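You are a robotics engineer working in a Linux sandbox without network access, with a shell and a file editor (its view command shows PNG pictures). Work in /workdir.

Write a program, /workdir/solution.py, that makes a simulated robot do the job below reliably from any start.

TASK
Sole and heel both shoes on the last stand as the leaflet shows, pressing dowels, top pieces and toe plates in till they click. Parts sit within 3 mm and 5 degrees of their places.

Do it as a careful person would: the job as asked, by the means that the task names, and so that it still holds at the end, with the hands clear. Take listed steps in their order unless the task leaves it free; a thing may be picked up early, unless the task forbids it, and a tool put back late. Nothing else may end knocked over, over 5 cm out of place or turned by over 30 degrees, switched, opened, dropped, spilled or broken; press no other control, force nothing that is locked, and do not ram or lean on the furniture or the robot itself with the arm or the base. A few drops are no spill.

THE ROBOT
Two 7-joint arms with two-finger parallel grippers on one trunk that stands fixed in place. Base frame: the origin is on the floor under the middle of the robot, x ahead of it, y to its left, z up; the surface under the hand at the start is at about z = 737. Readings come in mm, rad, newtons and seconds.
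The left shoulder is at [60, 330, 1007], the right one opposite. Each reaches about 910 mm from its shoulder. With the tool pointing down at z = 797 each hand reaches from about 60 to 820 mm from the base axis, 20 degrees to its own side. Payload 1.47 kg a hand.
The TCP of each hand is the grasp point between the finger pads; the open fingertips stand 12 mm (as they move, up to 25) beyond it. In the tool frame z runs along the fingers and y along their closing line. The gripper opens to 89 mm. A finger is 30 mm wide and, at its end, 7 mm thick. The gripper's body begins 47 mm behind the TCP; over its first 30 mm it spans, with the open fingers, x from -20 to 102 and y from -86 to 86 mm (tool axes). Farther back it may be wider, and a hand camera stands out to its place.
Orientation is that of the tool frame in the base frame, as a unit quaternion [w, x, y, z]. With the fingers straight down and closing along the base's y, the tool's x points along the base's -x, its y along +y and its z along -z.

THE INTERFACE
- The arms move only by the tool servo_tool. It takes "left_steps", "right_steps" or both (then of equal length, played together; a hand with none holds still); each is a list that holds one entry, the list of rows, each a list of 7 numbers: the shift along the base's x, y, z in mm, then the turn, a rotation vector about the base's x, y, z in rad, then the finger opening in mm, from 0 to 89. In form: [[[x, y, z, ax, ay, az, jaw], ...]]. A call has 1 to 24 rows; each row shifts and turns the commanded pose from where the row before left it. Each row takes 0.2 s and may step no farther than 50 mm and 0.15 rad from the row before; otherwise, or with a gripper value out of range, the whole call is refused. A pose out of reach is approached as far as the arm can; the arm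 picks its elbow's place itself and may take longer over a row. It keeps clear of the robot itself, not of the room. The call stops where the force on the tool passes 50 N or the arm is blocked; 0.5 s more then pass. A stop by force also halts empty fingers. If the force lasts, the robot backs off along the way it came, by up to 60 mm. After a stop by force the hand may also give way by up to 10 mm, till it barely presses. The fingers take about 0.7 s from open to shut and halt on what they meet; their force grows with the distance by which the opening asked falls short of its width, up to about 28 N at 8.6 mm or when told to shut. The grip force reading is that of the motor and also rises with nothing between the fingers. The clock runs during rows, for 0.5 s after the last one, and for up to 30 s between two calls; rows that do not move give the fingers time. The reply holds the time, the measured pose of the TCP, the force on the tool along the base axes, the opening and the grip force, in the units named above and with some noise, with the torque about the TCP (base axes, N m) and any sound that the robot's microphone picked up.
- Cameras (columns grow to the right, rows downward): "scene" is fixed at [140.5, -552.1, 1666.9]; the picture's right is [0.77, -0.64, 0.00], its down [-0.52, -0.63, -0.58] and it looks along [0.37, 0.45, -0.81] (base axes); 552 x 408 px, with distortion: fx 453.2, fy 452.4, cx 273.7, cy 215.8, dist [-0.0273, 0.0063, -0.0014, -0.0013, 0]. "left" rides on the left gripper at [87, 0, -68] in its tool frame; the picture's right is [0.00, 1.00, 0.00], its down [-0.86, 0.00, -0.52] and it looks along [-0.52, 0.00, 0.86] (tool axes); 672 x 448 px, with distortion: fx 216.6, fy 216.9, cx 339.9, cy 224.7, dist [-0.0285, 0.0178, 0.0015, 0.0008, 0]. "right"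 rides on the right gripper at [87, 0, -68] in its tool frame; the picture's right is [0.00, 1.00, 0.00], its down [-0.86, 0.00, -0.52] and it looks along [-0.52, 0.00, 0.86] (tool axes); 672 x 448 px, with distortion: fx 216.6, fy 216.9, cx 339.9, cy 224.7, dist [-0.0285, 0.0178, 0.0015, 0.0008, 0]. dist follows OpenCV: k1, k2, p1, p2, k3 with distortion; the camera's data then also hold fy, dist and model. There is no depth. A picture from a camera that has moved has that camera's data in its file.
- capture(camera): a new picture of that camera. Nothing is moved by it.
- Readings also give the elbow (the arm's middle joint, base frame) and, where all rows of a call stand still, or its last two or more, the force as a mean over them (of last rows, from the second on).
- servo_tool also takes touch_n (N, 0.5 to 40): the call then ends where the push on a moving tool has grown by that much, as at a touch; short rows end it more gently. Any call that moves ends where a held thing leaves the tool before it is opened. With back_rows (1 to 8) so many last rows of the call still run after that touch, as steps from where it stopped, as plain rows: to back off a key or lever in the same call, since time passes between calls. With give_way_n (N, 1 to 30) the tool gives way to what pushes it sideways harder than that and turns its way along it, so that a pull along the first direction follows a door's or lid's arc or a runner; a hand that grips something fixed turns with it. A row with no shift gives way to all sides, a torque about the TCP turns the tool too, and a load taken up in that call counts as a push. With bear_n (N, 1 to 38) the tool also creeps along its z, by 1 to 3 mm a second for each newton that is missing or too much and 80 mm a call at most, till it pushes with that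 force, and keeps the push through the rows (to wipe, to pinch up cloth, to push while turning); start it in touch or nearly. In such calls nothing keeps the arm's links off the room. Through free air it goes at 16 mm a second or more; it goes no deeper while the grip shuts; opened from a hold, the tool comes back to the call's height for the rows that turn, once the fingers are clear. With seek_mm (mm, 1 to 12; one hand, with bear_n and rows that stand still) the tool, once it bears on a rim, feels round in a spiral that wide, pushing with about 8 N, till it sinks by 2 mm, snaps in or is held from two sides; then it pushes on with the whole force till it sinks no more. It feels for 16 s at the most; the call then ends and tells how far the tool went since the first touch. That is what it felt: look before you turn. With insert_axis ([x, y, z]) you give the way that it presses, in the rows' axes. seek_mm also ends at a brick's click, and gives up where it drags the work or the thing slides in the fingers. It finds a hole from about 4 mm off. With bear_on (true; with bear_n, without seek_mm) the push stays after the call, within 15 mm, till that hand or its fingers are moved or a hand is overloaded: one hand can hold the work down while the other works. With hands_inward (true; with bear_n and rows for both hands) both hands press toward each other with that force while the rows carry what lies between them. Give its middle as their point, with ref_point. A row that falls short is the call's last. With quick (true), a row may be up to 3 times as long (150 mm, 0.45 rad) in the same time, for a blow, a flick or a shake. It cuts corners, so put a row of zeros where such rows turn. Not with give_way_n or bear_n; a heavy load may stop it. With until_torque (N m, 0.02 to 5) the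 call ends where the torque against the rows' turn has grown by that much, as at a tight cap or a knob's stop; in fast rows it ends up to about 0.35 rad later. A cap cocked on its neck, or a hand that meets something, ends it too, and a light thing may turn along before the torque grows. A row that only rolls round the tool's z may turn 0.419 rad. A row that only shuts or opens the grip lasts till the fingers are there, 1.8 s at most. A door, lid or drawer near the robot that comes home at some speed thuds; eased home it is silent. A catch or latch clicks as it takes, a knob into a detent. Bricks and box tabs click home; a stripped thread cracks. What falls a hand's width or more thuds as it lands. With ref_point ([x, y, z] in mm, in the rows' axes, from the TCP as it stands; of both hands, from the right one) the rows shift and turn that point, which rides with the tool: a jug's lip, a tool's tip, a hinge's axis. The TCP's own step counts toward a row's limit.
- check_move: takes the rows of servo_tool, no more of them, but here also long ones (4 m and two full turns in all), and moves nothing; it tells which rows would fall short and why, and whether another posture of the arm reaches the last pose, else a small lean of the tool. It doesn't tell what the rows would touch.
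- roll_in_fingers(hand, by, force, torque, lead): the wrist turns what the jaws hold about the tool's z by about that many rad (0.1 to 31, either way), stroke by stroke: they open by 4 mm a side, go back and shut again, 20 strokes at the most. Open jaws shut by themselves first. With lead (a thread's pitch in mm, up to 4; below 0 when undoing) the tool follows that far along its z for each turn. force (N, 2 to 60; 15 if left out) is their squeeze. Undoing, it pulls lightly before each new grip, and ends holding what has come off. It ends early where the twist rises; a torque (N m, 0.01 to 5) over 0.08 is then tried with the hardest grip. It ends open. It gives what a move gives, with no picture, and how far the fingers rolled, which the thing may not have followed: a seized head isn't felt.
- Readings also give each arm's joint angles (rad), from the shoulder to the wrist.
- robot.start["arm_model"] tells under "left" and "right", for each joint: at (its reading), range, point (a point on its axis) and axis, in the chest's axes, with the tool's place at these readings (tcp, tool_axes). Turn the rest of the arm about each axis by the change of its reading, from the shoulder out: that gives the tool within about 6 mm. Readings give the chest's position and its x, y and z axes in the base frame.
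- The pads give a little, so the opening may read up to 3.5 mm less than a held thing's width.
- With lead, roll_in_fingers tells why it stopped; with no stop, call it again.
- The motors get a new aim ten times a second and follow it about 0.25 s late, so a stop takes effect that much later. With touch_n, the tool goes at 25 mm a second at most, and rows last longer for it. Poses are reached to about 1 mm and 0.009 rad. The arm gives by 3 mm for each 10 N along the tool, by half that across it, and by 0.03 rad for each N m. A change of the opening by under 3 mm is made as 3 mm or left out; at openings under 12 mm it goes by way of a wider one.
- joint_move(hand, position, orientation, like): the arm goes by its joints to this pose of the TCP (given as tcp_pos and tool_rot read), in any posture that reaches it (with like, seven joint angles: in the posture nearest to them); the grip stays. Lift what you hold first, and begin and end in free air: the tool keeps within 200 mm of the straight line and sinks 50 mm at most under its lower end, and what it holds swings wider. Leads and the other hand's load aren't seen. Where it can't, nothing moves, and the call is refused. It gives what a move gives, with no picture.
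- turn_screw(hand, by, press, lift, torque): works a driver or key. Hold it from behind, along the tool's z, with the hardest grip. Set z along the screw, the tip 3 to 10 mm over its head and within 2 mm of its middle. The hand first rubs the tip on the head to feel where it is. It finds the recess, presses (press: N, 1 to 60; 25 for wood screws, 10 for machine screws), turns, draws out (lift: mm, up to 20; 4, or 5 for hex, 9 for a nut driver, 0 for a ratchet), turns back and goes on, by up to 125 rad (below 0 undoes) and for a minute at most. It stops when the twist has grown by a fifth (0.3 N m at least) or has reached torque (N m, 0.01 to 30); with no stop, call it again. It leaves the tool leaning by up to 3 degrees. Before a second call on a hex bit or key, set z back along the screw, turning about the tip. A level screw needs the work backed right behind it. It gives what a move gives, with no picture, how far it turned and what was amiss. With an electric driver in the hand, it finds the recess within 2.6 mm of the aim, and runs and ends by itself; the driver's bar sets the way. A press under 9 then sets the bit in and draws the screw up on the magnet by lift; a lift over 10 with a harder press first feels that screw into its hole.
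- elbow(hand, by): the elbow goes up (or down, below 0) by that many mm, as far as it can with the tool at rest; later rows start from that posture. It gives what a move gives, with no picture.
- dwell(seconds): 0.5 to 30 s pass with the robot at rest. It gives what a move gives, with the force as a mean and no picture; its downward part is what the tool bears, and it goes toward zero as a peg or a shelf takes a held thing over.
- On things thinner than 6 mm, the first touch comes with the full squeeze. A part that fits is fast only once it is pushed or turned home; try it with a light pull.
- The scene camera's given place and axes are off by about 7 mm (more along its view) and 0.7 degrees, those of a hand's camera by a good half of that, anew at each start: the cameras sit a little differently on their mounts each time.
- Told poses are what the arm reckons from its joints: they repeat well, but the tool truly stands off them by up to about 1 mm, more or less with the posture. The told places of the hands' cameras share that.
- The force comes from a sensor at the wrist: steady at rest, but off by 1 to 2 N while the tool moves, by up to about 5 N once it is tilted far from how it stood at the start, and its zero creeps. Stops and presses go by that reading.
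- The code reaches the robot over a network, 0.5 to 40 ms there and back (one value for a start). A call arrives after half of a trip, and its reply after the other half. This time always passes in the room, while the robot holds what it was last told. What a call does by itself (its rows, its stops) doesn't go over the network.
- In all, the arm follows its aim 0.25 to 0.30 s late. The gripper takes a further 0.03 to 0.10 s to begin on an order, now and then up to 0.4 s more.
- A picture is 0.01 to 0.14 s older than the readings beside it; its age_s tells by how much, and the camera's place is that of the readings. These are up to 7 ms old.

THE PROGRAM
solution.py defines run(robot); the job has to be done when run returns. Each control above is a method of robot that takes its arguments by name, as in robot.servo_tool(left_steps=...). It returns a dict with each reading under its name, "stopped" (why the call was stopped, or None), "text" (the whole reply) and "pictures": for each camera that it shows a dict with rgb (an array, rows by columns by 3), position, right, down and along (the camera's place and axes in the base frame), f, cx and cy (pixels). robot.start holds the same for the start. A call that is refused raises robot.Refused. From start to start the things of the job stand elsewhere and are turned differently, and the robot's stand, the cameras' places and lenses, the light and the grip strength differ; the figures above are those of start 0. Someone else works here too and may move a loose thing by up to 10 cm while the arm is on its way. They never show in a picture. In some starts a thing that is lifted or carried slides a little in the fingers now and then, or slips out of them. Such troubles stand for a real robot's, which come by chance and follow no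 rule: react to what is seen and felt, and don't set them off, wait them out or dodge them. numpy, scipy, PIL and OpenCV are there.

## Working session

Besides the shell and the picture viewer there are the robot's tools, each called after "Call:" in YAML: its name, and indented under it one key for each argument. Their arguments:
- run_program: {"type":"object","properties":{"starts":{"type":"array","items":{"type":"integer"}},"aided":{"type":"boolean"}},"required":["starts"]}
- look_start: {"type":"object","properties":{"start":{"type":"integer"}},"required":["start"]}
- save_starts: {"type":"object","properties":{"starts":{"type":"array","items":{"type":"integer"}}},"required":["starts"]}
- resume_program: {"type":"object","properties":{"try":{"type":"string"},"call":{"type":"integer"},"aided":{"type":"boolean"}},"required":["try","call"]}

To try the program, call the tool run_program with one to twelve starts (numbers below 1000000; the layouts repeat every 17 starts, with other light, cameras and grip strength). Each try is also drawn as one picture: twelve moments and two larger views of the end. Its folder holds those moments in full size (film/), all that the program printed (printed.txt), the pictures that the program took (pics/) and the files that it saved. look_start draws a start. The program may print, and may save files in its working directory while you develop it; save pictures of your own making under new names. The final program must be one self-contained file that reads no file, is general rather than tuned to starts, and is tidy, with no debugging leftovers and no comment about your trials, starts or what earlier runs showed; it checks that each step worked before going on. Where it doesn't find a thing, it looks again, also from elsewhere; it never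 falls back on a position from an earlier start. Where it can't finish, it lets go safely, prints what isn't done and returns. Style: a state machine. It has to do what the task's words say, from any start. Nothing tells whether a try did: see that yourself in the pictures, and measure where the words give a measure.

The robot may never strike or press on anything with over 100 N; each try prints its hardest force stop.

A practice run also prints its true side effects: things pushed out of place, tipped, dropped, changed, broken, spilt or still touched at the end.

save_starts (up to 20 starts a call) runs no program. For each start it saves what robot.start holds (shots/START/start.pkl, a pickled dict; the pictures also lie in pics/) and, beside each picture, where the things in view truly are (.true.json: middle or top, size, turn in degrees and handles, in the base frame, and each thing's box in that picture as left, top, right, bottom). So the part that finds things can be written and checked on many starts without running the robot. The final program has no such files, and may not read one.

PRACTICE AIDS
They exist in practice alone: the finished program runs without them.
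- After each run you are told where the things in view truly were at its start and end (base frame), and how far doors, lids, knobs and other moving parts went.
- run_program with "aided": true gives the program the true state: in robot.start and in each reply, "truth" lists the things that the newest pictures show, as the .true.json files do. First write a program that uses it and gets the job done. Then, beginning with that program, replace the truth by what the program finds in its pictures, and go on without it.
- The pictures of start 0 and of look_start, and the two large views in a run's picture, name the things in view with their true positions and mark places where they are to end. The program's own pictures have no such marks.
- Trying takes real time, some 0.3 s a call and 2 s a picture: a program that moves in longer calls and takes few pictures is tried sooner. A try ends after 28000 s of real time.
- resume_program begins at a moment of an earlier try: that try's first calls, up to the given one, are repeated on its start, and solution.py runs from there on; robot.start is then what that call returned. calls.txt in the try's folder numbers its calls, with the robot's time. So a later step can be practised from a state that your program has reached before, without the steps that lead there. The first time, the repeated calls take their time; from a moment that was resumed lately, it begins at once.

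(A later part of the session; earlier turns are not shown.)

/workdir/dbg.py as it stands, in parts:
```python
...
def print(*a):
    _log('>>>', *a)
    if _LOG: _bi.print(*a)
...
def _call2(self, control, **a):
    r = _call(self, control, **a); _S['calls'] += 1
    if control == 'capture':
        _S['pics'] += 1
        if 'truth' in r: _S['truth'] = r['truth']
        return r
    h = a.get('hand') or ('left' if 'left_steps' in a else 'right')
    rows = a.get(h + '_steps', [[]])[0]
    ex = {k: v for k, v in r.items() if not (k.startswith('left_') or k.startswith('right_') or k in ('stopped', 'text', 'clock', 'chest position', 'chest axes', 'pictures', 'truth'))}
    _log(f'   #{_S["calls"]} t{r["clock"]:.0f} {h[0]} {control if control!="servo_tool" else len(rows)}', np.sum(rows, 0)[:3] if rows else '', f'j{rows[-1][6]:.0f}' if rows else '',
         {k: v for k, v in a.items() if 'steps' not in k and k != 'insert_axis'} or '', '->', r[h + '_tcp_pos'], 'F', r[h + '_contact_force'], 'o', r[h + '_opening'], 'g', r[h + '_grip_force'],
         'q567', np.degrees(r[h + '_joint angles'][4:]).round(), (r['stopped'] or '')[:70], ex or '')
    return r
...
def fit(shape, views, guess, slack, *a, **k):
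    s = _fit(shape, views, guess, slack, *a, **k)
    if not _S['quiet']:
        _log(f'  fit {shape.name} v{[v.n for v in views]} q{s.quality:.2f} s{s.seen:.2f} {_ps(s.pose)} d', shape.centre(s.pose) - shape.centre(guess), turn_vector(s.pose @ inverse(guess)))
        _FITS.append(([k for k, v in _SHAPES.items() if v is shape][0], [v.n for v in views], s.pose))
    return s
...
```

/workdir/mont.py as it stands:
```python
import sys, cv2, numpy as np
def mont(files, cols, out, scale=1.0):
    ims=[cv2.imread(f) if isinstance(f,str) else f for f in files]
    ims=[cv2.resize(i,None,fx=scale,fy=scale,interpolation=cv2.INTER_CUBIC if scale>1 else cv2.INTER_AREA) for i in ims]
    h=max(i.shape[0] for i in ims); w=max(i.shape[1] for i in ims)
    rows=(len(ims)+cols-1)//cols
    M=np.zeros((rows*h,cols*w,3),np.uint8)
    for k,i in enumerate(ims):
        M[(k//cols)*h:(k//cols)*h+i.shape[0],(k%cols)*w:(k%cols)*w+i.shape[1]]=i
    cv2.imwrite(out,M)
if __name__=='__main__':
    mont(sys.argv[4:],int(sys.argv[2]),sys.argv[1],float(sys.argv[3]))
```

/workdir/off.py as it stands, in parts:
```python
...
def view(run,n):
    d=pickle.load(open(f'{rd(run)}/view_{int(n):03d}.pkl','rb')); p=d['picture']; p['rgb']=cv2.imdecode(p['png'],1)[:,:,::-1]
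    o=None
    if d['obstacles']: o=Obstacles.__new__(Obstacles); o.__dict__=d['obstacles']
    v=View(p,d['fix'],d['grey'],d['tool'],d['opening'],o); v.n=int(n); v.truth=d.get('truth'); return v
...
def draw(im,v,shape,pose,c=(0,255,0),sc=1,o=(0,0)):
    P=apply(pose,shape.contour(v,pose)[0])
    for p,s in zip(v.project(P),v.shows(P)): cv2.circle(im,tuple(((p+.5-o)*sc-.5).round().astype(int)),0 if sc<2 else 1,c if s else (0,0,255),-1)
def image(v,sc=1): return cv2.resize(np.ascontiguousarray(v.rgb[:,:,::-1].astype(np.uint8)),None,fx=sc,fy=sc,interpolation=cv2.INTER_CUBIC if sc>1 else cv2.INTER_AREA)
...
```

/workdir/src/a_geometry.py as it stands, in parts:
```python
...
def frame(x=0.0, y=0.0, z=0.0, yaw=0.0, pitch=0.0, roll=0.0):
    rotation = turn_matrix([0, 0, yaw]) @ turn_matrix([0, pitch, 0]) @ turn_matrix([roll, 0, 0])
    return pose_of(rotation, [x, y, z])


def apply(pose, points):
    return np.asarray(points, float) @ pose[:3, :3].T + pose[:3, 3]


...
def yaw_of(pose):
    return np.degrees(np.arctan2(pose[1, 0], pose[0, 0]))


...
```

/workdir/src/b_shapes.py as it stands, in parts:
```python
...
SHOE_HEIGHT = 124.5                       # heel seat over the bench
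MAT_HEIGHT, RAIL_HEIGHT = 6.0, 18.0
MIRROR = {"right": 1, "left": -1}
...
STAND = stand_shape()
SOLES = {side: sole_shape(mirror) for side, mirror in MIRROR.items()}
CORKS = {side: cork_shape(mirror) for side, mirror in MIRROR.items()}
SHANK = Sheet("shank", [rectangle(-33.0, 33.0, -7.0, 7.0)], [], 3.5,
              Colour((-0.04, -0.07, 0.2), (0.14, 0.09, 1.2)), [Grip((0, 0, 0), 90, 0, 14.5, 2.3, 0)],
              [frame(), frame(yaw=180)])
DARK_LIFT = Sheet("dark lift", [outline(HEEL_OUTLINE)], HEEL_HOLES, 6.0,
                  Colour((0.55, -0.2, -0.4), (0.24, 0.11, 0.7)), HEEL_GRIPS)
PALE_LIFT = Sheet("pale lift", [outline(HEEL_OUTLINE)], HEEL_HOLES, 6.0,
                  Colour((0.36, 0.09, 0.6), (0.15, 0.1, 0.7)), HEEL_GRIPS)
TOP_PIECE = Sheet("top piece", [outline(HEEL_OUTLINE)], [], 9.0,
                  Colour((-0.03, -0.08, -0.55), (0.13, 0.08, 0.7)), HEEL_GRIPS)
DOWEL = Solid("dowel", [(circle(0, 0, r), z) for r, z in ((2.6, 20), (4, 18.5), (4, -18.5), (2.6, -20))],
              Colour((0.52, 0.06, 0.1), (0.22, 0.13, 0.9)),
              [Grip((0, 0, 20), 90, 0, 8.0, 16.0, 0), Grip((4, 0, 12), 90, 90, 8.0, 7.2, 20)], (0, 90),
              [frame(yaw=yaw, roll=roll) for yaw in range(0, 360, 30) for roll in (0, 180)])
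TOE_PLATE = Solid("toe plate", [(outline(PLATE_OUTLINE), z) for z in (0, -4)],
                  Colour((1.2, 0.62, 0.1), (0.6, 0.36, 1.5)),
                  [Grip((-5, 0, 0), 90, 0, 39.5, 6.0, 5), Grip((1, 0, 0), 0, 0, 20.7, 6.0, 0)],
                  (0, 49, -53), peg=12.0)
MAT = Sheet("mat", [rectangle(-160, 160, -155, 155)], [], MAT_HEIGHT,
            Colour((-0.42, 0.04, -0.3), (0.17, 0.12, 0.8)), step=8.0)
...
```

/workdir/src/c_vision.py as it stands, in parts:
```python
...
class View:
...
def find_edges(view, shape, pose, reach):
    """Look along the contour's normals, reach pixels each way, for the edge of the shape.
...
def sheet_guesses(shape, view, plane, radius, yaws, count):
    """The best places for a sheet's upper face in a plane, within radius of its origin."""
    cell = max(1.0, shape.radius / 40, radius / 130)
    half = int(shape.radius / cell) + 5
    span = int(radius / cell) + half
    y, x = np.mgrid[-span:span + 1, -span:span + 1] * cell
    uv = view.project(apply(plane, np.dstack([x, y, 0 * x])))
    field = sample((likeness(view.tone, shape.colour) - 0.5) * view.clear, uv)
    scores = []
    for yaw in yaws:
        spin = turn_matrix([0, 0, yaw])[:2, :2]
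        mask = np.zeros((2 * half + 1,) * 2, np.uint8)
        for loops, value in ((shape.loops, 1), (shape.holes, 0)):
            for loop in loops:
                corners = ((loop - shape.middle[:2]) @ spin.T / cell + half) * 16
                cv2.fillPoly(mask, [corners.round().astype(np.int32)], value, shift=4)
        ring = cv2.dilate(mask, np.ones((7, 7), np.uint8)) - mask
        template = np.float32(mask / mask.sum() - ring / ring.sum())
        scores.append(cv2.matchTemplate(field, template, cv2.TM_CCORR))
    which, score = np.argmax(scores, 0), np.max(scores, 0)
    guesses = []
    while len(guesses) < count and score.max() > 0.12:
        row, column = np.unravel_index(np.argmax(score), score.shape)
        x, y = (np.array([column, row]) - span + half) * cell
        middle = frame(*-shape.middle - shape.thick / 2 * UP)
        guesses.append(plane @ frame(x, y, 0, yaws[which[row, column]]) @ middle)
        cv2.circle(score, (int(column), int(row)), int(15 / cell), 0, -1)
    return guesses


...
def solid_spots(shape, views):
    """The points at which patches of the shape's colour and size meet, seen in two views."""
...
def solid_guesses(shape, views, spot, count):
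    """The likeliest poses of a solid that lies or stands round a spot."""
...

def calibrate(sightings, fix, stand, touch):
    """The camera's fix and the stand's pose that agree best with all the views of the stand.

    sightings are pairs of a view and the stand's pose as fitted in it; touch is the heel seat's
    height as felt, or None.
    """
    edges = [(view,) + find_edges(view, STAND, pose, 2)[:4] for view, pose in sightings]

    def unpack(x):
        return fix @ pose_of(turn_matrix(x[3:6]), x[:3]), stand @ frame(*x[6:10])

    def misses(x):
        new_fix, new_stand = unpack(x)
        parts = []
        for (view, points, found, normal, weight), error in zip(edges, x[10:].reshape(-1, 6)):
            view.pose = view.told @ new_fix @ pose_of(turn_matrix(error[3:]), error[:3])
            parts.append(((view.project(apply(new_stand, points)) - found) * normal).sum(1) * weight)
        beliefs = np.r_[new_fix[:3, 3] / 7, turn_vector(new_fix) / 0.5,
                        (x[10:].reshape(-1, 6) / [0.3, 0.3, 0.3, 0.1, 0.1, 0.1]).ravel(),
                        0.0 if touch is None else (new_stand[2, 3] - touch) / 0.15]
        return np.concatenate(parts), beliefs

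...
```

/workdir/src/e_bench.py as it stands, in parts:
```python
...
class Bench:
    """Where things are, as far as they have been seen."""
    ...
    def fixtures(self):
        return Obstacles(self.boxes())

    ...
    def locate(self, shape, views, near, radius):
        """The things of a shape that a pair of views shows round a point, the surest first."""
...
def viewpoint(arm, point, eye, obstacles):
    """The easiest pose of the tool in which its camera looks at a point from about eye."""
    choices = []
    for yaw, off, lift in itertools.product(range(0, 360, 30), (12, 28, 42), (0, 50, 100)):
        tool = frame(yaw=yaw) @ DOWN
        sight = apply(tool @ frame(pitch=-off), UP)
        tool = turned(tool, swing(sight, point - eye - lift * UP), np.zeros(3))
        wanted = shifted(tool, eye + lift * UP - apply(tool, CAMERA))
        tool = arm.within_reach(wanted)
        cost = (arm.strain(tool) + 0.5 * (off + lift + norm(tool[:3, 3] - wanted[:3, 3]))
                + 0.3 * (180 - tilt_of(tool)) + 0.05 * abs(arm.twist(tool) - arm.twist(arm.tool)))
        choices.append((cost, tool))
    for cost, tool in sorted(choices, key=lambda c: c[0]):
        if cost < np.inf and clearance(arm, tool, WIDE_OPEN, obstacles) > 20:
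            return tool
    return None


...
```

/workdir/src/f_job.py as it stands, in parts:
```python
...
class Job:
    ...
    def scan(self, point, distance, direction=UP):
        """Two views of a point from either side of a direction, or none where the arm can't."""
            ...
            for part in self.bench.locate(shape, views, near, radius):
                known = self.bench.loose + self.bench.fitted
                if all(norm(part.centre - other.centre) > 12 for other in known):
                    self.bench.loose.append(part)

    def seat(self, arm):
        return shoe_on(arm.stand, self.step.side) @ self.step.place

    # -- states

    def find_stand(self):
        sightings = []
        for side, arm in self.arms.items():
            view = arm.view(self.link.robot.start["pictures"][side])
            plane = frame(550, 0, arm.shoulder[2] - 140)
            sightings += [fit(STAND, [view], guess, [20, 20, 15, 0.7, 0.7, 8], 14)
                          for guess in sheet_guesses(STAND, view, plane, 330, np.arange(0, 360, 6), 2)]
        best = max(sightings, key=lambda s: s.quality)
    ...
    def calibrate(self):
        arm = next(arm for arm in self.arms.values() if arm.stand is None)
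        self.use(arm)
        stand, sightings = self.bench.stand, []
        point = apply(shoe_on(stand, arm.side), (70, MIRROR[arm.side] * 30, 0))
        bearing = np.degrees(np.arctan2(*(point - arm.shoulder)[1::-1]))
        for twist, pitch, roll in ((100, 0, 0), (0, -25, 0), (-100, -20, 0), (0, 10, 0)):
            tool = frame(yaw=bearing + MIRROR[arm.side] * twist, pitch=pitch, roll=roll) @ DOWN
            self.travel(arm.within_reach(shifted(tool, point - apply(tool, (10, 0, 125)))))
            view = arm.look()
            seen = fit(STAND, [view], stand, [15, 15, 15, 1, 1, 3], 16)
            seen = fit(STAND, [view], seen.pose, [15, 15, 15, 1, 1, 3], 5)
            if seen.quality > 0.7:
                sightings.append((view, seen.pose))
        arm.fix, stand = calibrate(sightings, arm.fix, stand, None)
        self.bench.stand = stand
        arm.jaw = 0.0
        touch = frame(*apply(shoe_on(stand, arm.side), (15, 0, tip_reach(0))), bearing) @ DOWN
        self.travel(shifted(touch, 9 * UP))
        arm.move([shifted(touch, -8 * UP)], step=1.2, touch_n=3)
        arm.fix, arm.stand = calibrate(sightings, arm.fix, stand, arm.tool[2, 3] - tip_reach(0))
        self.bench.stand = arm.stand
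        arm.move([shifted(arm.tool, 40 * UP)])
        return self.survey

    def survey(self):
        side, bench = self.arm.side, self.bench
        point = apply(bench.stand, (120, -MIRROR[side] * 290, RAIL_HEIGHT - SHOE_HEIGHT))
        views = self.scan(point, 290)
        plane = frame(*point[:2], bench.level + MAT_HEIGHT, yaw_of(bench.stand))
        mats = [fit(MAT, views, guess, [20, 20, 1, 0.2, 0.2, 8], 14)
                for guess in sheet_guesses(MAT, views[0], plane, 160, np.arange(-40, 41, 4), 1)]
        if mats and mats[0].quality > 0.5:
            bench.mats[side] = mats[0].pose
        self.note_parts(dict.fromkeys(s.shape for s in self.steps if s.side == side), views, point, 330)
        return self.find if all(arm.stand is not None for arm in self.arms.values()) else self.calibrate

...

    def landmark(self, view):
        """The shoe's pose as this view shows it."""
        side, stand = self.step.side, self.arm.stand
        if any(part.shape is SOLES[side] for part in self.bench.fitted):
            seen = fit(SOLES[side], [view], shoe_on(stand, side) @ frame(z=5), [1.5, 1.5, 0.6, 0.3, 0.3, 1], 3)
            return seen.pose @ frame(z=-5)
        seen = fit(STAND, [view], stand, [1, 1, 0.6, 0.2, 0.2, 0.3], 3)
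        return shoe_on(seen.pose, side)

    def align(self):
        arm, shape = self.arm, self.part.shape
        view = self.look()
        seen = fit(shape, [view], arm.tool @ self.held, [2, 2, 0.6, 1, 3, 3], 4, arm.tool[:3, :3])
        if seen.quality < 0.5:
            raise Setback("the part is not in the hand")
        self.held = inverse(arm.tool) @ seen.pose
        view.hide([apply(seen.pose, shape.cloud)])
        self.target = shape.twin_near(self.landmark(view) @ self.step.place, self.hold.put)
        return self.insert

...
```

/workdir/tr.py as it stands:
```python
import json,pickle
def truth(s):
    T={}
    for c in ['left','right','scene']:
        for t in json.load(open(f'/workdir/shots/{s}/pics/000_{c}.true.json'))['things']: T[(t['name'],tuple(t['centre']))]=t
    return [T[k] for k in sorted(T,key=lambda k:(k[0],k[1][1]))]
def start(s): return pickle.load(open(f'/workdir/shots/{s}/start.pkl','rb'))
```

```bash
cd /workdir && wc -l src/*; cat runs/006*/log.txt | cut -c1-230; python3 off.py 4 0.6 006:1 2 3 4 5 6 11 12 13 14 15
```

```text
  114 src/a_geometry.py
  224 src/b_shapes.py
  291 src/c_vision.py
  150 src/d_arm.py
  186 src/e_bench.py
  295 src/f_job.py
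 1260 total
== find_stand [0] shank right call 0 real 0
   view 0 left
  fit shoes v[0] q0.89 s0.97 [397.03  36.49 870.52] yaw -4.0 tilt 0.5 d [-12.05   0.91  10.41] [-0.3   0.37  2.01]
  fit shoes v[0] q0.89 s0.97 [397.03  36.49 870.52] yaw -4.0 tilt 0.5 d [ 5.78  0.9  10.42] [-0.3   0.37  2.02]
   view 0 right
  fit shoes v[0] q0.97 s0.91 [389.42  36.81 861.27] yaw -3.9 tilt 0.6 d [-5.38 -2.11  1.23] [-0.45  0.32 -3.86]
  fit shoes v[0] q0.97 s0.91 [389.42  36.81 861.28] yaw -3.9 tilt 0.6 d [8.89 1.45 1.23] [-0.45  0.32 -3.86]
   #1 t6 r 23 [ -36.9  -110.5   -44.82] j89  -> [369.8, -329.5, 1028.0] F [0.2, -0.1, -0.2] o 88.8 g 0.1 q567 [-7. 77.  8.]  {"right joints allow a turn about the tool's z of": [4.538, -4.538]}
== calibrate [0] shank right call 1 real 4
   #2 t8 l 9 [  87.2   -19.75 -120.62] j89  -> [468.4, 69.2, 986.2] F [0.2, -0.2, 0.0] o 88.8 g 0.0 q567 [   1.   66. -102.]  {"left joints allow a turn about the tool's z of": [1.222, -4.712]}
   view 1 left
  fit shoes v[1] q0.97 s0.94 [399.99  38.77 871.31] yaw -4.0 tilt 0.3 d [10.55  1.82 10.1 ] [-0.33 -0.02 -0.09]
  fit shoes v[1] q0.97 s0.94 [399.98  38.77 871.32] yaw -4.0 tilt 0.3 d [-0.  0.  0.] [-0.01  0.    0.  ]
   #4 t12 l 15 [-58.58  27.2  -15.86] j89  -> [409.1, 95.9, 971.0] F [0.2, -0.8, -0.1] o 88.8 g 0.0 q567 [ 0. 30. -0.]  {"left joints allow a turn about the tool's z of": [3.84, -3.84]}
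   view 2 left
  fit shoes v[2] q0.92 s0.89 [395.25  45.98 869.83] yaw -3.8 tilt 0.3 d [5.81 9.21 8.87] [ 0.17 -0.19  0.03]
  fit shoes v[2] q0.92 s0.89 [395.25  45.98 869.83] yaw -3.8 tilt 0.3 d [-0. -0. -0.] [ 0. -0.  0.]
   #6 t16 l 19 [ 31.19 -81.61   4.32] j89  -> [440.2, 14.3, 974.4] F [0.3, -0.2, 0.0] o 88.8 g 0.1 q567 [-23.  77. 123.]  {"left joints allow a turn about the tool's z of": [5.585, -0.873]}
   view 3 left
  fit shoes v[3] q0.92 s0.95 [392.47  38.51 870.28] yaw -3.9 tilt 0.4 d [3.07 1.66 8.47] [0.36 0.28 0.  ]
  fit shoes v[3] q0.92 s0.95 [392.47  38.51 870.29] yaw -3.9 tilt 0.5 d [ 0. -0.  0.] [0. 0. 0.]
   #8 t20 l 19 [30.94 41.14 11.71] j89  -> [470.8, 56.0, 987.1] F [0.3, 0.0, -0.1] o 88.8 g 0.2 q567 [-6. 81.  4.]  {"left joints allow a turn about the tool's z of": [3.665, -2.967]}
   view 4 left
  fit shoes v[4] q0.95 s0.82 [400.03  43.   871.31] yaw -4.0 tilt 0.2 d [10.57  5.87 10.39] [ 0.1  -0.21 -0.17]
  fit shoes v[4] q0.95 s0.82 [400.03  43.   871.3 ] yaw -4.0 tilt 0.2 d [ 0. -0.  0.] [ 0. -0.  0.]
  calibrate 4 [ 2.31 -6.14  7.82] [-0.16  0.32 -0.01] [397.36  40.49 861.55] yaw -3.8 tilt 0.0 None
   #10 t22 l 4 [-54.49  43.36 -91.98] j0  -> [416.0, 100.5, 895.4] F [0.3, 0.0, -0.1] o 0.0 g 23.1 q567 [ 2. 50. -3.]  {"left joints allow a turn about the tool's z of": [2.967, -3.142]}
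   #11 t24 l 15 [  0.31  -1.14 -17.28] j0 {'touch_n': 3} -> [416.5, 98.5, 885.8] F [0.4, -0.1, -0.4] o 0.0 g 22.5 q567 [ 2. 49. -2.] stopped in row 10 (left hand): the force on the tool changed by as muc {"left joints allow a turn
  calibrate 4 [ -0.42 -10.53  14.06] [-0.26  1.67  0.44] [397.2   40.02 861.23] yaw -3.5 tilt 0.0 861.2314418839047
   #12 t25 l 1 [ 0.  0. 40.] j0  -> [415.9, 98.9, 924.9] F [-0.2, -0.6, -0.1] o 0.0 g 22.7 q567 [ 4. 55. -4.]  {"left joints allow a turn about the tool's z of": [2.967, -3.142]}
== survey [0] shank right call 12 real 20
   #13 t27 l 7 [ 57.45 209.15  37.79] j89  -> [473.7, 308.9, 963.4] F [0.3, -0.4, -0.2] o 88.8 g 0.0 q567 [ -8.  50. -22.]  {"left joints allow a turn about the tool's z of": [2.793, -4.363]}
   view 5 left
   #15 t30 l 10 [ 1.33 27.29 -0.23] j89  -> [474.6, 335.1, 963.2] F [0.3, -0.1, 0.0] o 88.8 g 0.1 q567 [14. 50. 20.]  {"left joints allow a turn about the tool's z of": [4.363, -3.316]}
   view 6 left
  fit mat v[5, 6] q0.45 s0.78 [545.97 300.02 739.37] yaw -5.5 tilt 0.3 d [12.15 -5.39 -3.36] [-0.22  0.16 -2.  ]
  locate shank v[5, 6] 0.2s [494.67 448.77 748.03] yaw -5.5 tilt 4.4
  locate cork filler v[5, 6] 0.2s
  locate dowel v[5, 6] 0.1s
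  locate sole v[5, 6] 0.3s [814.6  148.26 746.25] yaw 176.4 tilt 10.7
  locate dark lift v[5, 6] 0.3s [431.65 304.7  756.78] yaw -5.2 tilt 1.8
  locate pale lift v[5, 6] 0.2s
  locate top piece v[5, 6] 0.2s
  locate toe plate v[5, 6] 0.0s
== calibrate [0] shank right call 16 real 26
   #17 t34 l 8 [-104.5    -5.1    63.53] j89  -> [370.2, 330.1, 1027.1] F [0.7, 0.1, -0.4] o 88.8 g 0.1 q567 [ 3. 76. -3.]  {"left joints allow a turn about the tool's z of": [4.538, -4.538]}
   #18 t38 r 21 [102.94 328.79 -41.57] j89  -> [472.2, 0.4, 986.4] F [-0.7, 0.0, 0.4] o 88.8 g 0.1 q567 [   1.   69. -102.]  {"right joints allow a turn about the tool's z of": [4.887, -1.222]}
   view 7 right
  fit shoes v[7] q0.95 s0.98 [389.45  41.68 863.9 ] yaw -3.9 tilt 0.7 d [-7.74  1.1   1.62] [-0.29  0.61 -0.33]
  fit shoes v[7] q0.95 s0.98 [389.45  41.68 863.91] yaw -3.9 tilt 0.7 d [0. 0. 0.] [-0.  0. -0.]
   #20 t42 r 15 [-54.63 -34.13 -16.11] j89  -> [417.4, -33.6, 970.2] F [0.7, -0.5, -0.3] o 88.8 g 0.1 q567 [-3. 29.  2.]  {"right joints allow a turn about the tool's z of": [3.84, -3.84]}
   view 8 right
  fit shoes v[8] q0.94 s0.89 [397.58  45.58 865.53] yaw -3.7 tilt 0.4 d [0.39 5.23 3.68] [ 0.21  0.33 -0.18]
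  fit shoes v[8] q0.94 s0.89 [397.58  45.58 865.53] yaw -3.7 tilt 0.4 d [ 0. -0.  0.] [0. 0. 0.]
   #22 t46 r 17 [22.02 84.68  5.07] j89  -> [440.1, 51.2, 974.1] F [0.8, 0.0, 0.3] o 88.8 g 0.1 q567 [-21.  79. 120.]  {"right joints allow a turn about the tool's z of": [1.047, -5.236]}
   view 9 right
  fit shoes v[9] q0.95 s0.99 [402.1   37.86 864.98] yaw -3.8 tilt 0.1 d [ 4.87 -2.56  3.91] [ 0.03 -0.09 -0.22]
  fit shoes v[9] q0.95 s0.99 [402.1   37.86 864.98] yaw -3.8 tilt 0.1 d [-0.  0. -0.] [ 0. -0.  0.]
   #24 t50 r 17 [ 34.25 -37.87  11.97] j89  -> [474.0, 12.1, 985.8] F [0.0, 0.0, 0.1] o 88.8 g 0.1 q567 [-6. 84.  4.]  {"right joints allow a turn about the tool's z of": [3.142, -3.665]}
   view 10 right
  fit shoes v[10] q0.94 s0.83 [399.46  47.1  862.69] yaw -3.9 tilt 0.7 d [2.26 6.34 0.59] [ 0.51  0.46 -0.39]
  fit shoes v[10] q0.94 s0.83 [399.47  47.1  862.7 ] yaw -3.9 tilt 0.7 d [ 0.01 -0.    0.01] [ 0.01  0.   -0.  ]
  calibrate 4 [2.53 3.54 5.55] [-0.05  0.17  0.75] [397.22  40.97 860.05] yaw -4.4 tilt 0.0 None
   #26 t52 r 4 [-66.45 -32.1  -92.18] j0  -> [407.0, -19.5, 893.5] F [0.2, -0.3, 0.1] o 0.0 g 23.3 q567 [-2. 51.  4.]  {"right joints allow a turn about the tool's z of": [2.967, -3.142]}
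   #27 t54 r 15 [  0.55  -0.5  -16.88] j0 {'touch_n': 3} -> [407.5, -18.9, 884.6] F [-0.2, -0.5, 0.9] o 0.0 g 22.8 q567 [-3. 50.  4.] stopped in row 10 (right hand): the force on the tool changed by as mu {"right joints allow a tu
  calibrate 4 [3.16 6.91 7.48] [0.32 0.48 0.47] [396.08  40.57 860.03] yaw -3.7 tilt 0.0 860.0314418839048
   #28 t55 r 1 [ 0.  0. 40.] j0  -> [406.8, -19.8, 924.0] F [-0.1, -0.3, 0.1] o 0.0 g 22.1 q567 [-1. 56.  3.]  {"right joints allow a turn about the tool's z of": [2.967, -2.967]}
== survey [0] shank right call 28 real 45
   #29 t57 r 7 [  21.32 -223.83   35.2 ] j89  -> [428.6, -244.0, 959.3] F [0.5, 0.0, 0.1] o 88.8 g 0.1 q567 [-10.  50.  -9.]  {"right joints allow a turn about the tool's z of": [4.189, -3.665]}
   view 11 right
   #31 t60 r 10 [ 16.23 -26.38   4.71] j89  -> [445.2, -269.6, 964.7] F [0.2, -0.1, -0.2] o 88.8 g 0.0 q567 [11. 52. 31.]  {"right joints allow a turn about the tool's z of": [3.142, -4.538]}
   view 12 right
  fit mat v[11, 12] q0.27 s0.89 [ 445.45 -319.56  739.03] yaw -3.4 tilt 0.2 d [  7.55 -11.01  -2.5 ] [-0.18 -0.03  0.3 ]
  locate shank v[11, 12] 0.2s [ 376.92 -386.16  760.5 ] yaw -3.2 tilt 1.6
  locate cork filler v[11, 12] 0.2s [ 286.09 -317.88  762.19] yaw -3.3 tilt 0.8
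  locate dowel v[11, 12] 0.2s
  locate sole v[11, 12] 0.3s [ 354.55 -136.22  759.82] yaw -3.3 tilt 0.4
  locate dark lift v[11, 12] 0.2s [ 337.56 -235.47  763.82] yaw -3.5 tilt 1.8 [ 436.04 -241.43  764.07] yaw -3.4 tilt 1.2
  locate pale lift v[11, 12] 0.2s [ 533.72 -247.21  763.98] yaw -3.4 tilt 1.7
  locate top piece v[11, 12] 0.2s [ 332.33 -321.8   767.26] yaw -3.4 tilt 0.9
  locate toe plate v[11, 12] 0.0s
== find [0] shank right call 32 real 51
== plan [0] shank right call 32 real 51
  plan 0.1s right cost 9 Grip(at=(0, 0, 0), yaw=90, pitch=0, width=14.5, bite=2.3, cost=0) pick [ 370.89 -385.16  785.25] yaw -3.4 tilt 172.4 put [467.9  -24.2  892.94] yaw -3.7 tilt 176.5
== approach [0] shank right call 32 real 51
   #33 t64 r 7 [-125.86 -110.84 -112.22] j28  -> [318.5, -379.9, 851.9] F [-0.2, -0.2, 0.1] o 27.6 g 0.1 q567 [-6. 52. -1.]  {"right joints allow a turn about the tool's z of": [4.014, -3.84]}
   view 13 right
  fit shank v[13] q0.96 s1.00 [ 375.28 -387.89  756.68] yaw 176.7 tilt 2.0 d [-1.7  -1.73 -3.82] [ 0.12  1.88 -0.02]
   #35 t65 r 3 [ 54.22  -6.77 -54.21] j28  -> [373.7, -386.9, 797.5] F [-0.5, -0.2, 0.1] o 27.6 g 0.1 q567 [-5. 41. -2.]  {"right joints allow a turn about the tool's z of": [2.967, -2.967]}
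   view 14 right
  fit shank v[13, 14] q0.95 s1.00 [ 375.24 -387.89  757.95] yaw 176.7 tilt 0.2 d [-0.    0.05  1.27] [ 1.36 -1.19 -0.05]
== grasp [0] shank right call 36 real 55
   #37 t66 r 3 [-3.48 -0.66 -9.77] j28 {'touch_n': 6} -> [370.2, -387.5, 788.0] F [-0.2, -0.1, 0.2] o 27.6 g 0.0 q567 [-2. 38. -5.]  {"right joints allow a turn about the tool's z of": [3.142, -2.967]}
   #38 t67 r 1 [-0.48 -0.03 -3.73] j28 {'touch_n': 6} -> [368.7, -387.8, 784.5] F [-0.1, -0.2, 0.2] o 27.6 g 0.1 q567 [-2. 37. -5.]  {"right joints allow a turn about the tool's z of": [3.142, -2.967]}
   #39 t68 r 1 [ 0.81  0.28 -1.72] j28 {'touch_n': 6} -> [370.3, -387.7, 782.6] F [0.1, -0.3, -0.2] o 27.6 g 0.0 q567 [-2. 37. -5.]  {"right joints allow a turn about the tool's z of": [3.142, -2.967]}
   #40 t70 r 5 [0. 0. 0.] j4  -> [370.2, -387.6, 782.2] F [-0.4, -0.1, 0.2] o 14.4 g 23.1 q567 [-2. 37. -5.]  {"right joints allow a turn about the tool's z of": [3.142, -2.967]}
   #41 t71 r 3 [ 0.  0. 22.] j4  -> [370.1, -387.4, 804.2] F [-0.3, 0.0, 0.0] o 14.4 g 22.6 q567 [-2. 41. -5.]  {"right joints allow a turn about the tool's z of": [3.142, -2.967]}
== carry [0] shank right call 41 real 64
   #42 t75 r 17 [ 95.24 363.23 105.38] j4  -> [464.7, -24.6, 909.9] F [0.2, -0.2, 0.0] o 14.4 g 22.7 q567 [-7. 52. 46.]  {"right joints allow a turn about the tool's z of": [2.269, -4.363]}
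== align [0] shank right call 42 real 69
   view 15 right
  fit shank v[15] q0.89 s0.44 [472.9  -26.04 886.67] yaw 175.2 tilt 11.6 d [-1.57 -0.94 -0.07] [-0.01 -0.23 -1.05]
>>> Traceback (most recent call last):
  File "solution.py", line 1363, in run
    else: _run(robot)
          ~~~~^^^^^^^
  File "solution.py", line 1260, in run
    job.run(job.find_stand)
    ~~~~~~~^^^^^^^^^^^^^^^^
  File "solution.py", line 1008, in run
    state = state()
  File "solution.py", line 1348, in g
    return f(self)
  File "solution.py", line 1191, in align
    self.target = shape.twin_near(self.landmark(view) @ self.step.place, self.hold.put)
                                  ~~~~~~~~~~~~~^^^^^^
TypeError: _wrap.<locals>.g() takes 1 positional argument but 2 were given

>>> calls 43 pics 15 real 70
```

View /workdir/v/a.png

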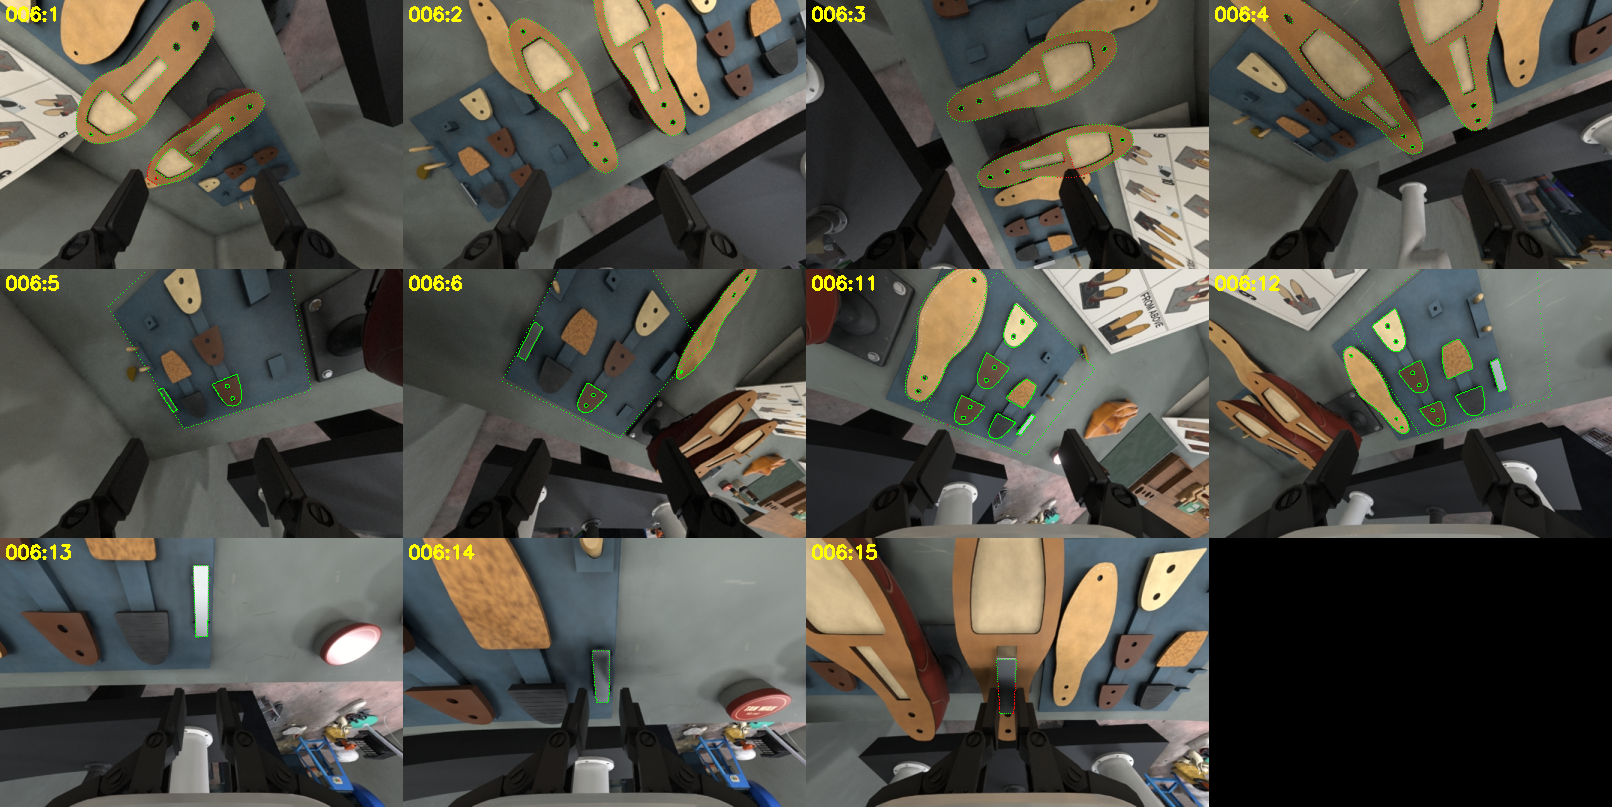

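```bash
cd /workdir && python3 - <<'EOF'
c=open('src/c_vision.py').read()
c=c.replace('''def calibrate(sightings, fix, stand, touch):
    """The camera's fix and the stand's pose that agree best with all the views of the stand.

    sightings are pairs of a view and the stand's pose as fitted in it; touch is the heel seat's
    height as felt, or None.
    """
    edges = [(view,) + find_edges(view, STAND, pose, 2)[:4] for view, pose in sightings]
''','''def calibrate(edges, fix, stand, touch):
    """The camera's fix and the stand's pose that agree best with all the views of the stand.

    edges are the views, each with the stand's edges as found in it; touch is the heel seat's
    height as felt, or None.
    """
''')
c=c.replace("for (view, points, found, normal, weight), error in","for (view, (points, found, normal, weight, _)), error in")
c=c.replace('''    new_fix, new_stand = unpack(x)
    misses(x)
    return new_fix, new_stand
''','''    return unpack(x)
''')
c=c.replace('''        template = np.float32(mask / mask.sum() - ring / ring.sum())
''','''        band = mask - cv2.erode(mask, None, iterations=int(20 / cell))
        template = np.float32(band / band.sum() - ring / ring.sum())
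''')
open('src/c_vision.py','w').write(c)
j=open('src/f_job.py').read()
j=j.replace("sightings.append((view, seen.pose))","sightings.append((view, find_edges(view, STAND, seen.pose, 2)))")
i=j.index("    def landmark"); k=j.index("    def align")
lm=j[i:k]; j=j[:i]+j[k:]
j=j.replace("    # -- states\n",lm+"    # -- states\n")
j=j.replace("self.scan(point, 290)","self.scan(point, 310)")
open('src/f_job.py','w').write(j)
e=open('src/e_bench.py').read()
e=e.replace("(12, 28, 42), (0, 50, 100)","(10, 25, 40), (0, 50, 100)").replace("0.5 * (off + lift +","0.5 * (2 * abs(off - 25) + lift +")
open('src/e_bench.py','w').write(e)
d=open('dbg.py').read()
d=d.replace("k.startswith('right_') or","k.startswith('right_') or 'joints allow' in k or")
open('dbg.py','w').write(d)
EOF
cat > t7.py <<'EOF'
from off import *
ims=[]
for h,cs,ss in (('left',(1,2,3,4),(5,6)),('right',(7,8,9,10),(11,12))):
    stand=frame(392,40,865,-4); E=[]
    for n in cs:
        v=view('006',n); s=rawfit(STAND,[v],stand,[15,15,15,1,1,3],16); E.append((v,find_edges(v,STAND,s.pose,2)))
    fix,st=calibrate(E,np.eye(4),stand,None); fix,st=calibrate(E,fix,st,861.5 if h=='left' else 860.4)
    B=Bench(st); V=[view('006',n) for n in ss]
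    for v in V: v.pose=v.told@fix
    point=apply(st,(120,-MIRROR[h]*290,RAIL_HEIGHT-SHOE_HEIGHT)); plane=frame(*point[:2],B.level+6,yaw_of(st))
    I=[image(v,1.2) for v in V]
    for v in V:
      for g in sheet_guesses(MAT,v,plane,160,np.arange(-40,41,4),1):
        m=fit(MAT,V,g,[20,20,1,.2,.2,8],14)
    B.mats[h]=m.pose
    for v,im in zip(V,I): draw(im,v,MAT,m.pose,sc=1.2); v.obstacles=B.fixtures()
    for sh in (SHANK,CORKS[h],DOWEL,SOLES[h],DARK_LIFT,PALE_LIFT,TOP_PIECE,TOE_PLATE):
        for p in B.locate(sh,V,point,330):
            for v,im in zip(V,I): draw(im,v,sh,p.pose,sc=1.2)
    for sh in (DOWEL,TOE_PLATE):
        for spot in solid_spots(sh,V):
            print(sh.name,spot)
            for g in solid_guesses(sh,V,spot,3): fit(sh,V,g,[6,6,6,12,12,12],3)
    ims+=I
mont(ims,2,'v/a.png')
EOF
python3 t7.py
```

```text
  calibrate 4 [ 2.32 -6.14  7.81] [-0.16  0.32 -0.01] [397.36  40.49 861.56] yaw -3.8 tilt 0.0 None
  calibrate 4 [ 2.32 -6.16  7.86] [-0.16  0.32 -0.  ] [397.36  40.49 861.5 ] yaw -3.8 tilt 0.0 861.5
  fit mat v[5, 6] q0.59 s0.79 [547.22 304.92 742.61] yaw -5.1 tilt 0.3 d [-4.68  0.79 -0.39] [-0.25  0.1  -1.34]
  fit mat v[5, 6] q0.59 s0.79 [547.22 304.92 742.61] yaw -5.1 tilt 0.3 d [-4.68  0.79 -0.39] [-0.25  0.1  -1.34]
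  locate shank v[5, 6] 0.2s [491.38 453.89 755.76] yaw -5.6 tilt 5.5
  locate cork filler v[5, 6] 0.2s [392.04 399.   756.53] yaw -5.3 tilt 1.2
  locate dowel v[5, 6] 0.2s [584.57 443.43 767.5 ] yaw 2.2 tilt 6.1
  locate sole v[5, 6] 0.3s [810.44 151.89 745.87] yaw 176.3 tilt 12.1
  locate dark lift v[5, 6] 0.3s [428.06 308.34 760.34] yaw -5.1 tilt 0.9 [528.17 299.25 760.96] yaw -5.2 tilt 0.3
  locate pale lift v[5, 6] 0.3s [627.82 290.14 760.9 ] yaw -5.1 tilt 0.2
  locate top piece v[5, 6] 0.2s [436.06 396.14 762.97] yaw -5.1 tilt 0.8
  locate toe plate v[5, 6] 0.0s
>>> dowel [552.   387.04 747.84]
  fit dowel v[5, 6] q0.76 s0.41 [552.49 386.13 738.89] yaw -1.1 tilt 3.8 d [ 0.49 -0.91  1.05] [ 1.16  3.61 -1.15]
  fit dowel v[5, 6] q0.47 s0.14 [551.25 388.38 747.1 ] yaw -170.2 tilt 90.0 d [-0.76  1.34 -0.73] [-0.    0.02  0.31]
  fit dowel v[5, 6] q0.47 s0.14 [551.25 388.38 747.1 ] yaw -170.2 tilt 90.0 d [-0.76  1.34 -0.73] [-0.    0.02  0.31]
>>> dowel [539.97 279.02 971.03]
  fit dowel v[5, 6] q0.26 s1.00 [539.07 279.6  970.06] yaw -59.0 tilt 88.3 d [-0.9   0.58 -0.98] [-3.41 -1.86  4.63]
  fit dowel v[5, 6] q0.26 s1.00 [539.07 279.6  970.06] yaw -59.0 tilt 91.7 d [-0.9   0.58 -0.98] [-3.41 -1.86  4.63]
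  fit dowel v[5, 6] q0.30 s1.00 [539.49 278.94 971.6 ] yaw -140.1 tilt 92.4 d [-0.48 -0.08  0.56] [-1.94  2.08 -6.22]
>>> dowel [583.86 442.75 774.25]
  fit dowel v[5, 6] q0.79 s0.84 [583.53 442.06 767.05] yaw 0.3 tilt 0.2 d [-0.33 -0.69  2.79] [-0.2   0.04  0.33]
  fit dowel v[5, 6] q0.92 s0.80 [584.57 443.43 767.5 ] yaw 2.2 tilt 6.1 d [ 0.7   0.68 -1.75] [ 4.83 -3.7   2.37]
  fit dowel v[5, 6] q0.61 s1.00 [584.58 443.36 777.34] yaw -0.7 tilt 1.8 d [0.71 0.61 3.09] [-0.68  1.68 -0.74]
  calibrate 4 [2.53 3.54 5.55] [-0.05  0.17  0.75] [397.23  40.98 860.06] yaw -4.4 tilt 0.0 None
  calibrate 4 [2.52 3.67 5.25] [-0.05  0.17  0.75] [397.21  41.01 860.39] yaw -4.4 tilt 0.0 860.4
  fit mat v[11, 12] q0.62 s0.89 [ 449.37 -251.1   737.97] yaw -3.7 tilt 0.2 d [-12.64  -7.4   -3.92] [-0.16 -0.08  0.7 ]
  fit mat v[11, 12] q0.43 s0.89 [ 444.98 -316.43  738.19] yaw -3.8 tilt 0.2 d [-11.01   5.01  -3.7 ] [-0.09 -0.13  0.64]
  locate shank v[11, 12] 0.2s [ 376.43 -386.53  756.31] yaw -3.8 tilt 1.1
  locate cork filler v[11, 12] 0.2s [ 287.02 -316.37  759.14] yaw -3.8 tilt 0.4
  locate dowel v[11, 12] 0.2s
  locate sole v[11, 12] 0.3s [ 357.22 -133.59  760.23] yaw -3.7 tilt 0.4
  locate dark lift v[11, 12] 0.3s [ 337.07 -232.54  760.6 ] yaw -3.9 tilt 0.6 [ 437.18 -239.34  760.68] yaw -3.8 tilt 0.3
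  locate pale lift v[11, 12] 0.3s [ 536.91 -246.1   760.15] yaw -3.8 tilt 0.5
  locate top piece v[11, 12] 0.2s [ 330.95 -320.8   762.81] yaw -3.7 tilt 0.3
  locate toe plate v[11, 12] 0.0s
>>> dowel [ 577.51 -256.42  930.88]
  fit dowel v[11, 12] q0.19 s0.62 [ 577.29 -256.95  930.82] yaw -33.7 tilt 93.6 d [-0.21 -0.53 -0.06] [-1.96 -3.   -1.15]
  fit dowel v[11, 12] q0.19 s0.62 [ 577.29 -256.95  930.82] yaw -33.7 tilt 86.4 d [-0.21 -0.53 -0.06] [-1.96 -3.   -1.15]
  fit dowel v[11, 12] q0.15 s0.71 [ 576.03 -256.    931.88] yaw 2.7 tilt 11.3 d [-1.47  0.42  1.  ] [ 4.62 10.34  2.21]
>>> dowel [ 499.65 -205.87  966.56]
  fit dowel v[11, 12] q0.32 s0.91 [ 501.24 -207.96  965.96] yaw 17.7 tilt 94.3 d [ 1.59 -2.09 -0.6 ] [ 1.5  -4.85  1.07]
  fit dowel v[11, 12] q0.32 s0.91 [ 501.24 -207.96  965.96] yaw 17.7 tilt 85.7 d [ 1.59 -2.09 -0.6 ] [ 1.5  -4.85  1.07]
  fit dowel v[11, 12] q0.17 s0.87 [ 496.49 -208.45  966.61] yaw 54.0 tilt 84.5 d [-3.15 -2.58  0.05] [ 4.64 -3.2  -2.84]
>>> dowel [ 443.9  -331.68  749.  ]
  fit dowel v[11, 12] q0.62 s0.95 [ 443.43 -330.63  751.08] yaw -42.7 tilt 97.3 d [-0.48  1.06  2.08] [-5.05 -5.25  2.32]
  fit dowel v[11, 12] q0.62 s0.95 [ 443.43 -330.63  751.08] yaw -42.7 tilt 82.7 d [-0.48  1.06  2.08] [-5.05 -5.25  2.32]
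  fit dowel v[11, 12] q0.59 s0.99 [ 444.51 -331.44  751.32] yaw -176.6 tilt 96.0 d [0.61 0.24 2.32] [-0.34  6.79  1.11]
>>> dowel [ 515.22 -393.69  772.11]
  fit dowel v[11, 12] q0.75 s1.00 [ 514.71 -393.95  764.63] yaw -2.3 tilt 2.9 d [-0.51 -0.26  2.52] [-2.67 -1.11 -2.34]
  fit dowel v[11, 12] q0.75 s1.00 [ 514.69 -393.86  764.93] yaw -1.8 tilt 2.9 d [-0.53 -0.18 -2.18] [-2.69 -1.06 -1.81]
  fit dowel v[11, 12] q0.77 s1.00 [ 514.34 -391.35  774.45] yaw -4.0 tilt 3.5 d [-0.88  2.34  2.34] [-3.24 -1.41 -4.06]
>>> dowel [ 469.93 -390.81  772.97]
  fit dowel v[11, 12] q0.63 s0.93 [ 470.26 -389.27  765.26] yaw -0.8 tilt 2.1 d [0.33 1.54 2.29] [ 1.24 -1.69 -0.78]
  fit dowel v[11, 12] q0.62 s0.94 [ 470.31 -389.16  765.52] yaw 1.5 tilt 2.2 d [ 0.38  1.65 -2.45] [ 1.3  -1.75  1.51]
  fit dowel v[11, 12] q0.75 s1.00 [ 470.36 -389.21  772.98] yaw -0.6 tilt 5.5 d [0.43 1.6  0.01] [-5.39  0.83 -0.58]
```

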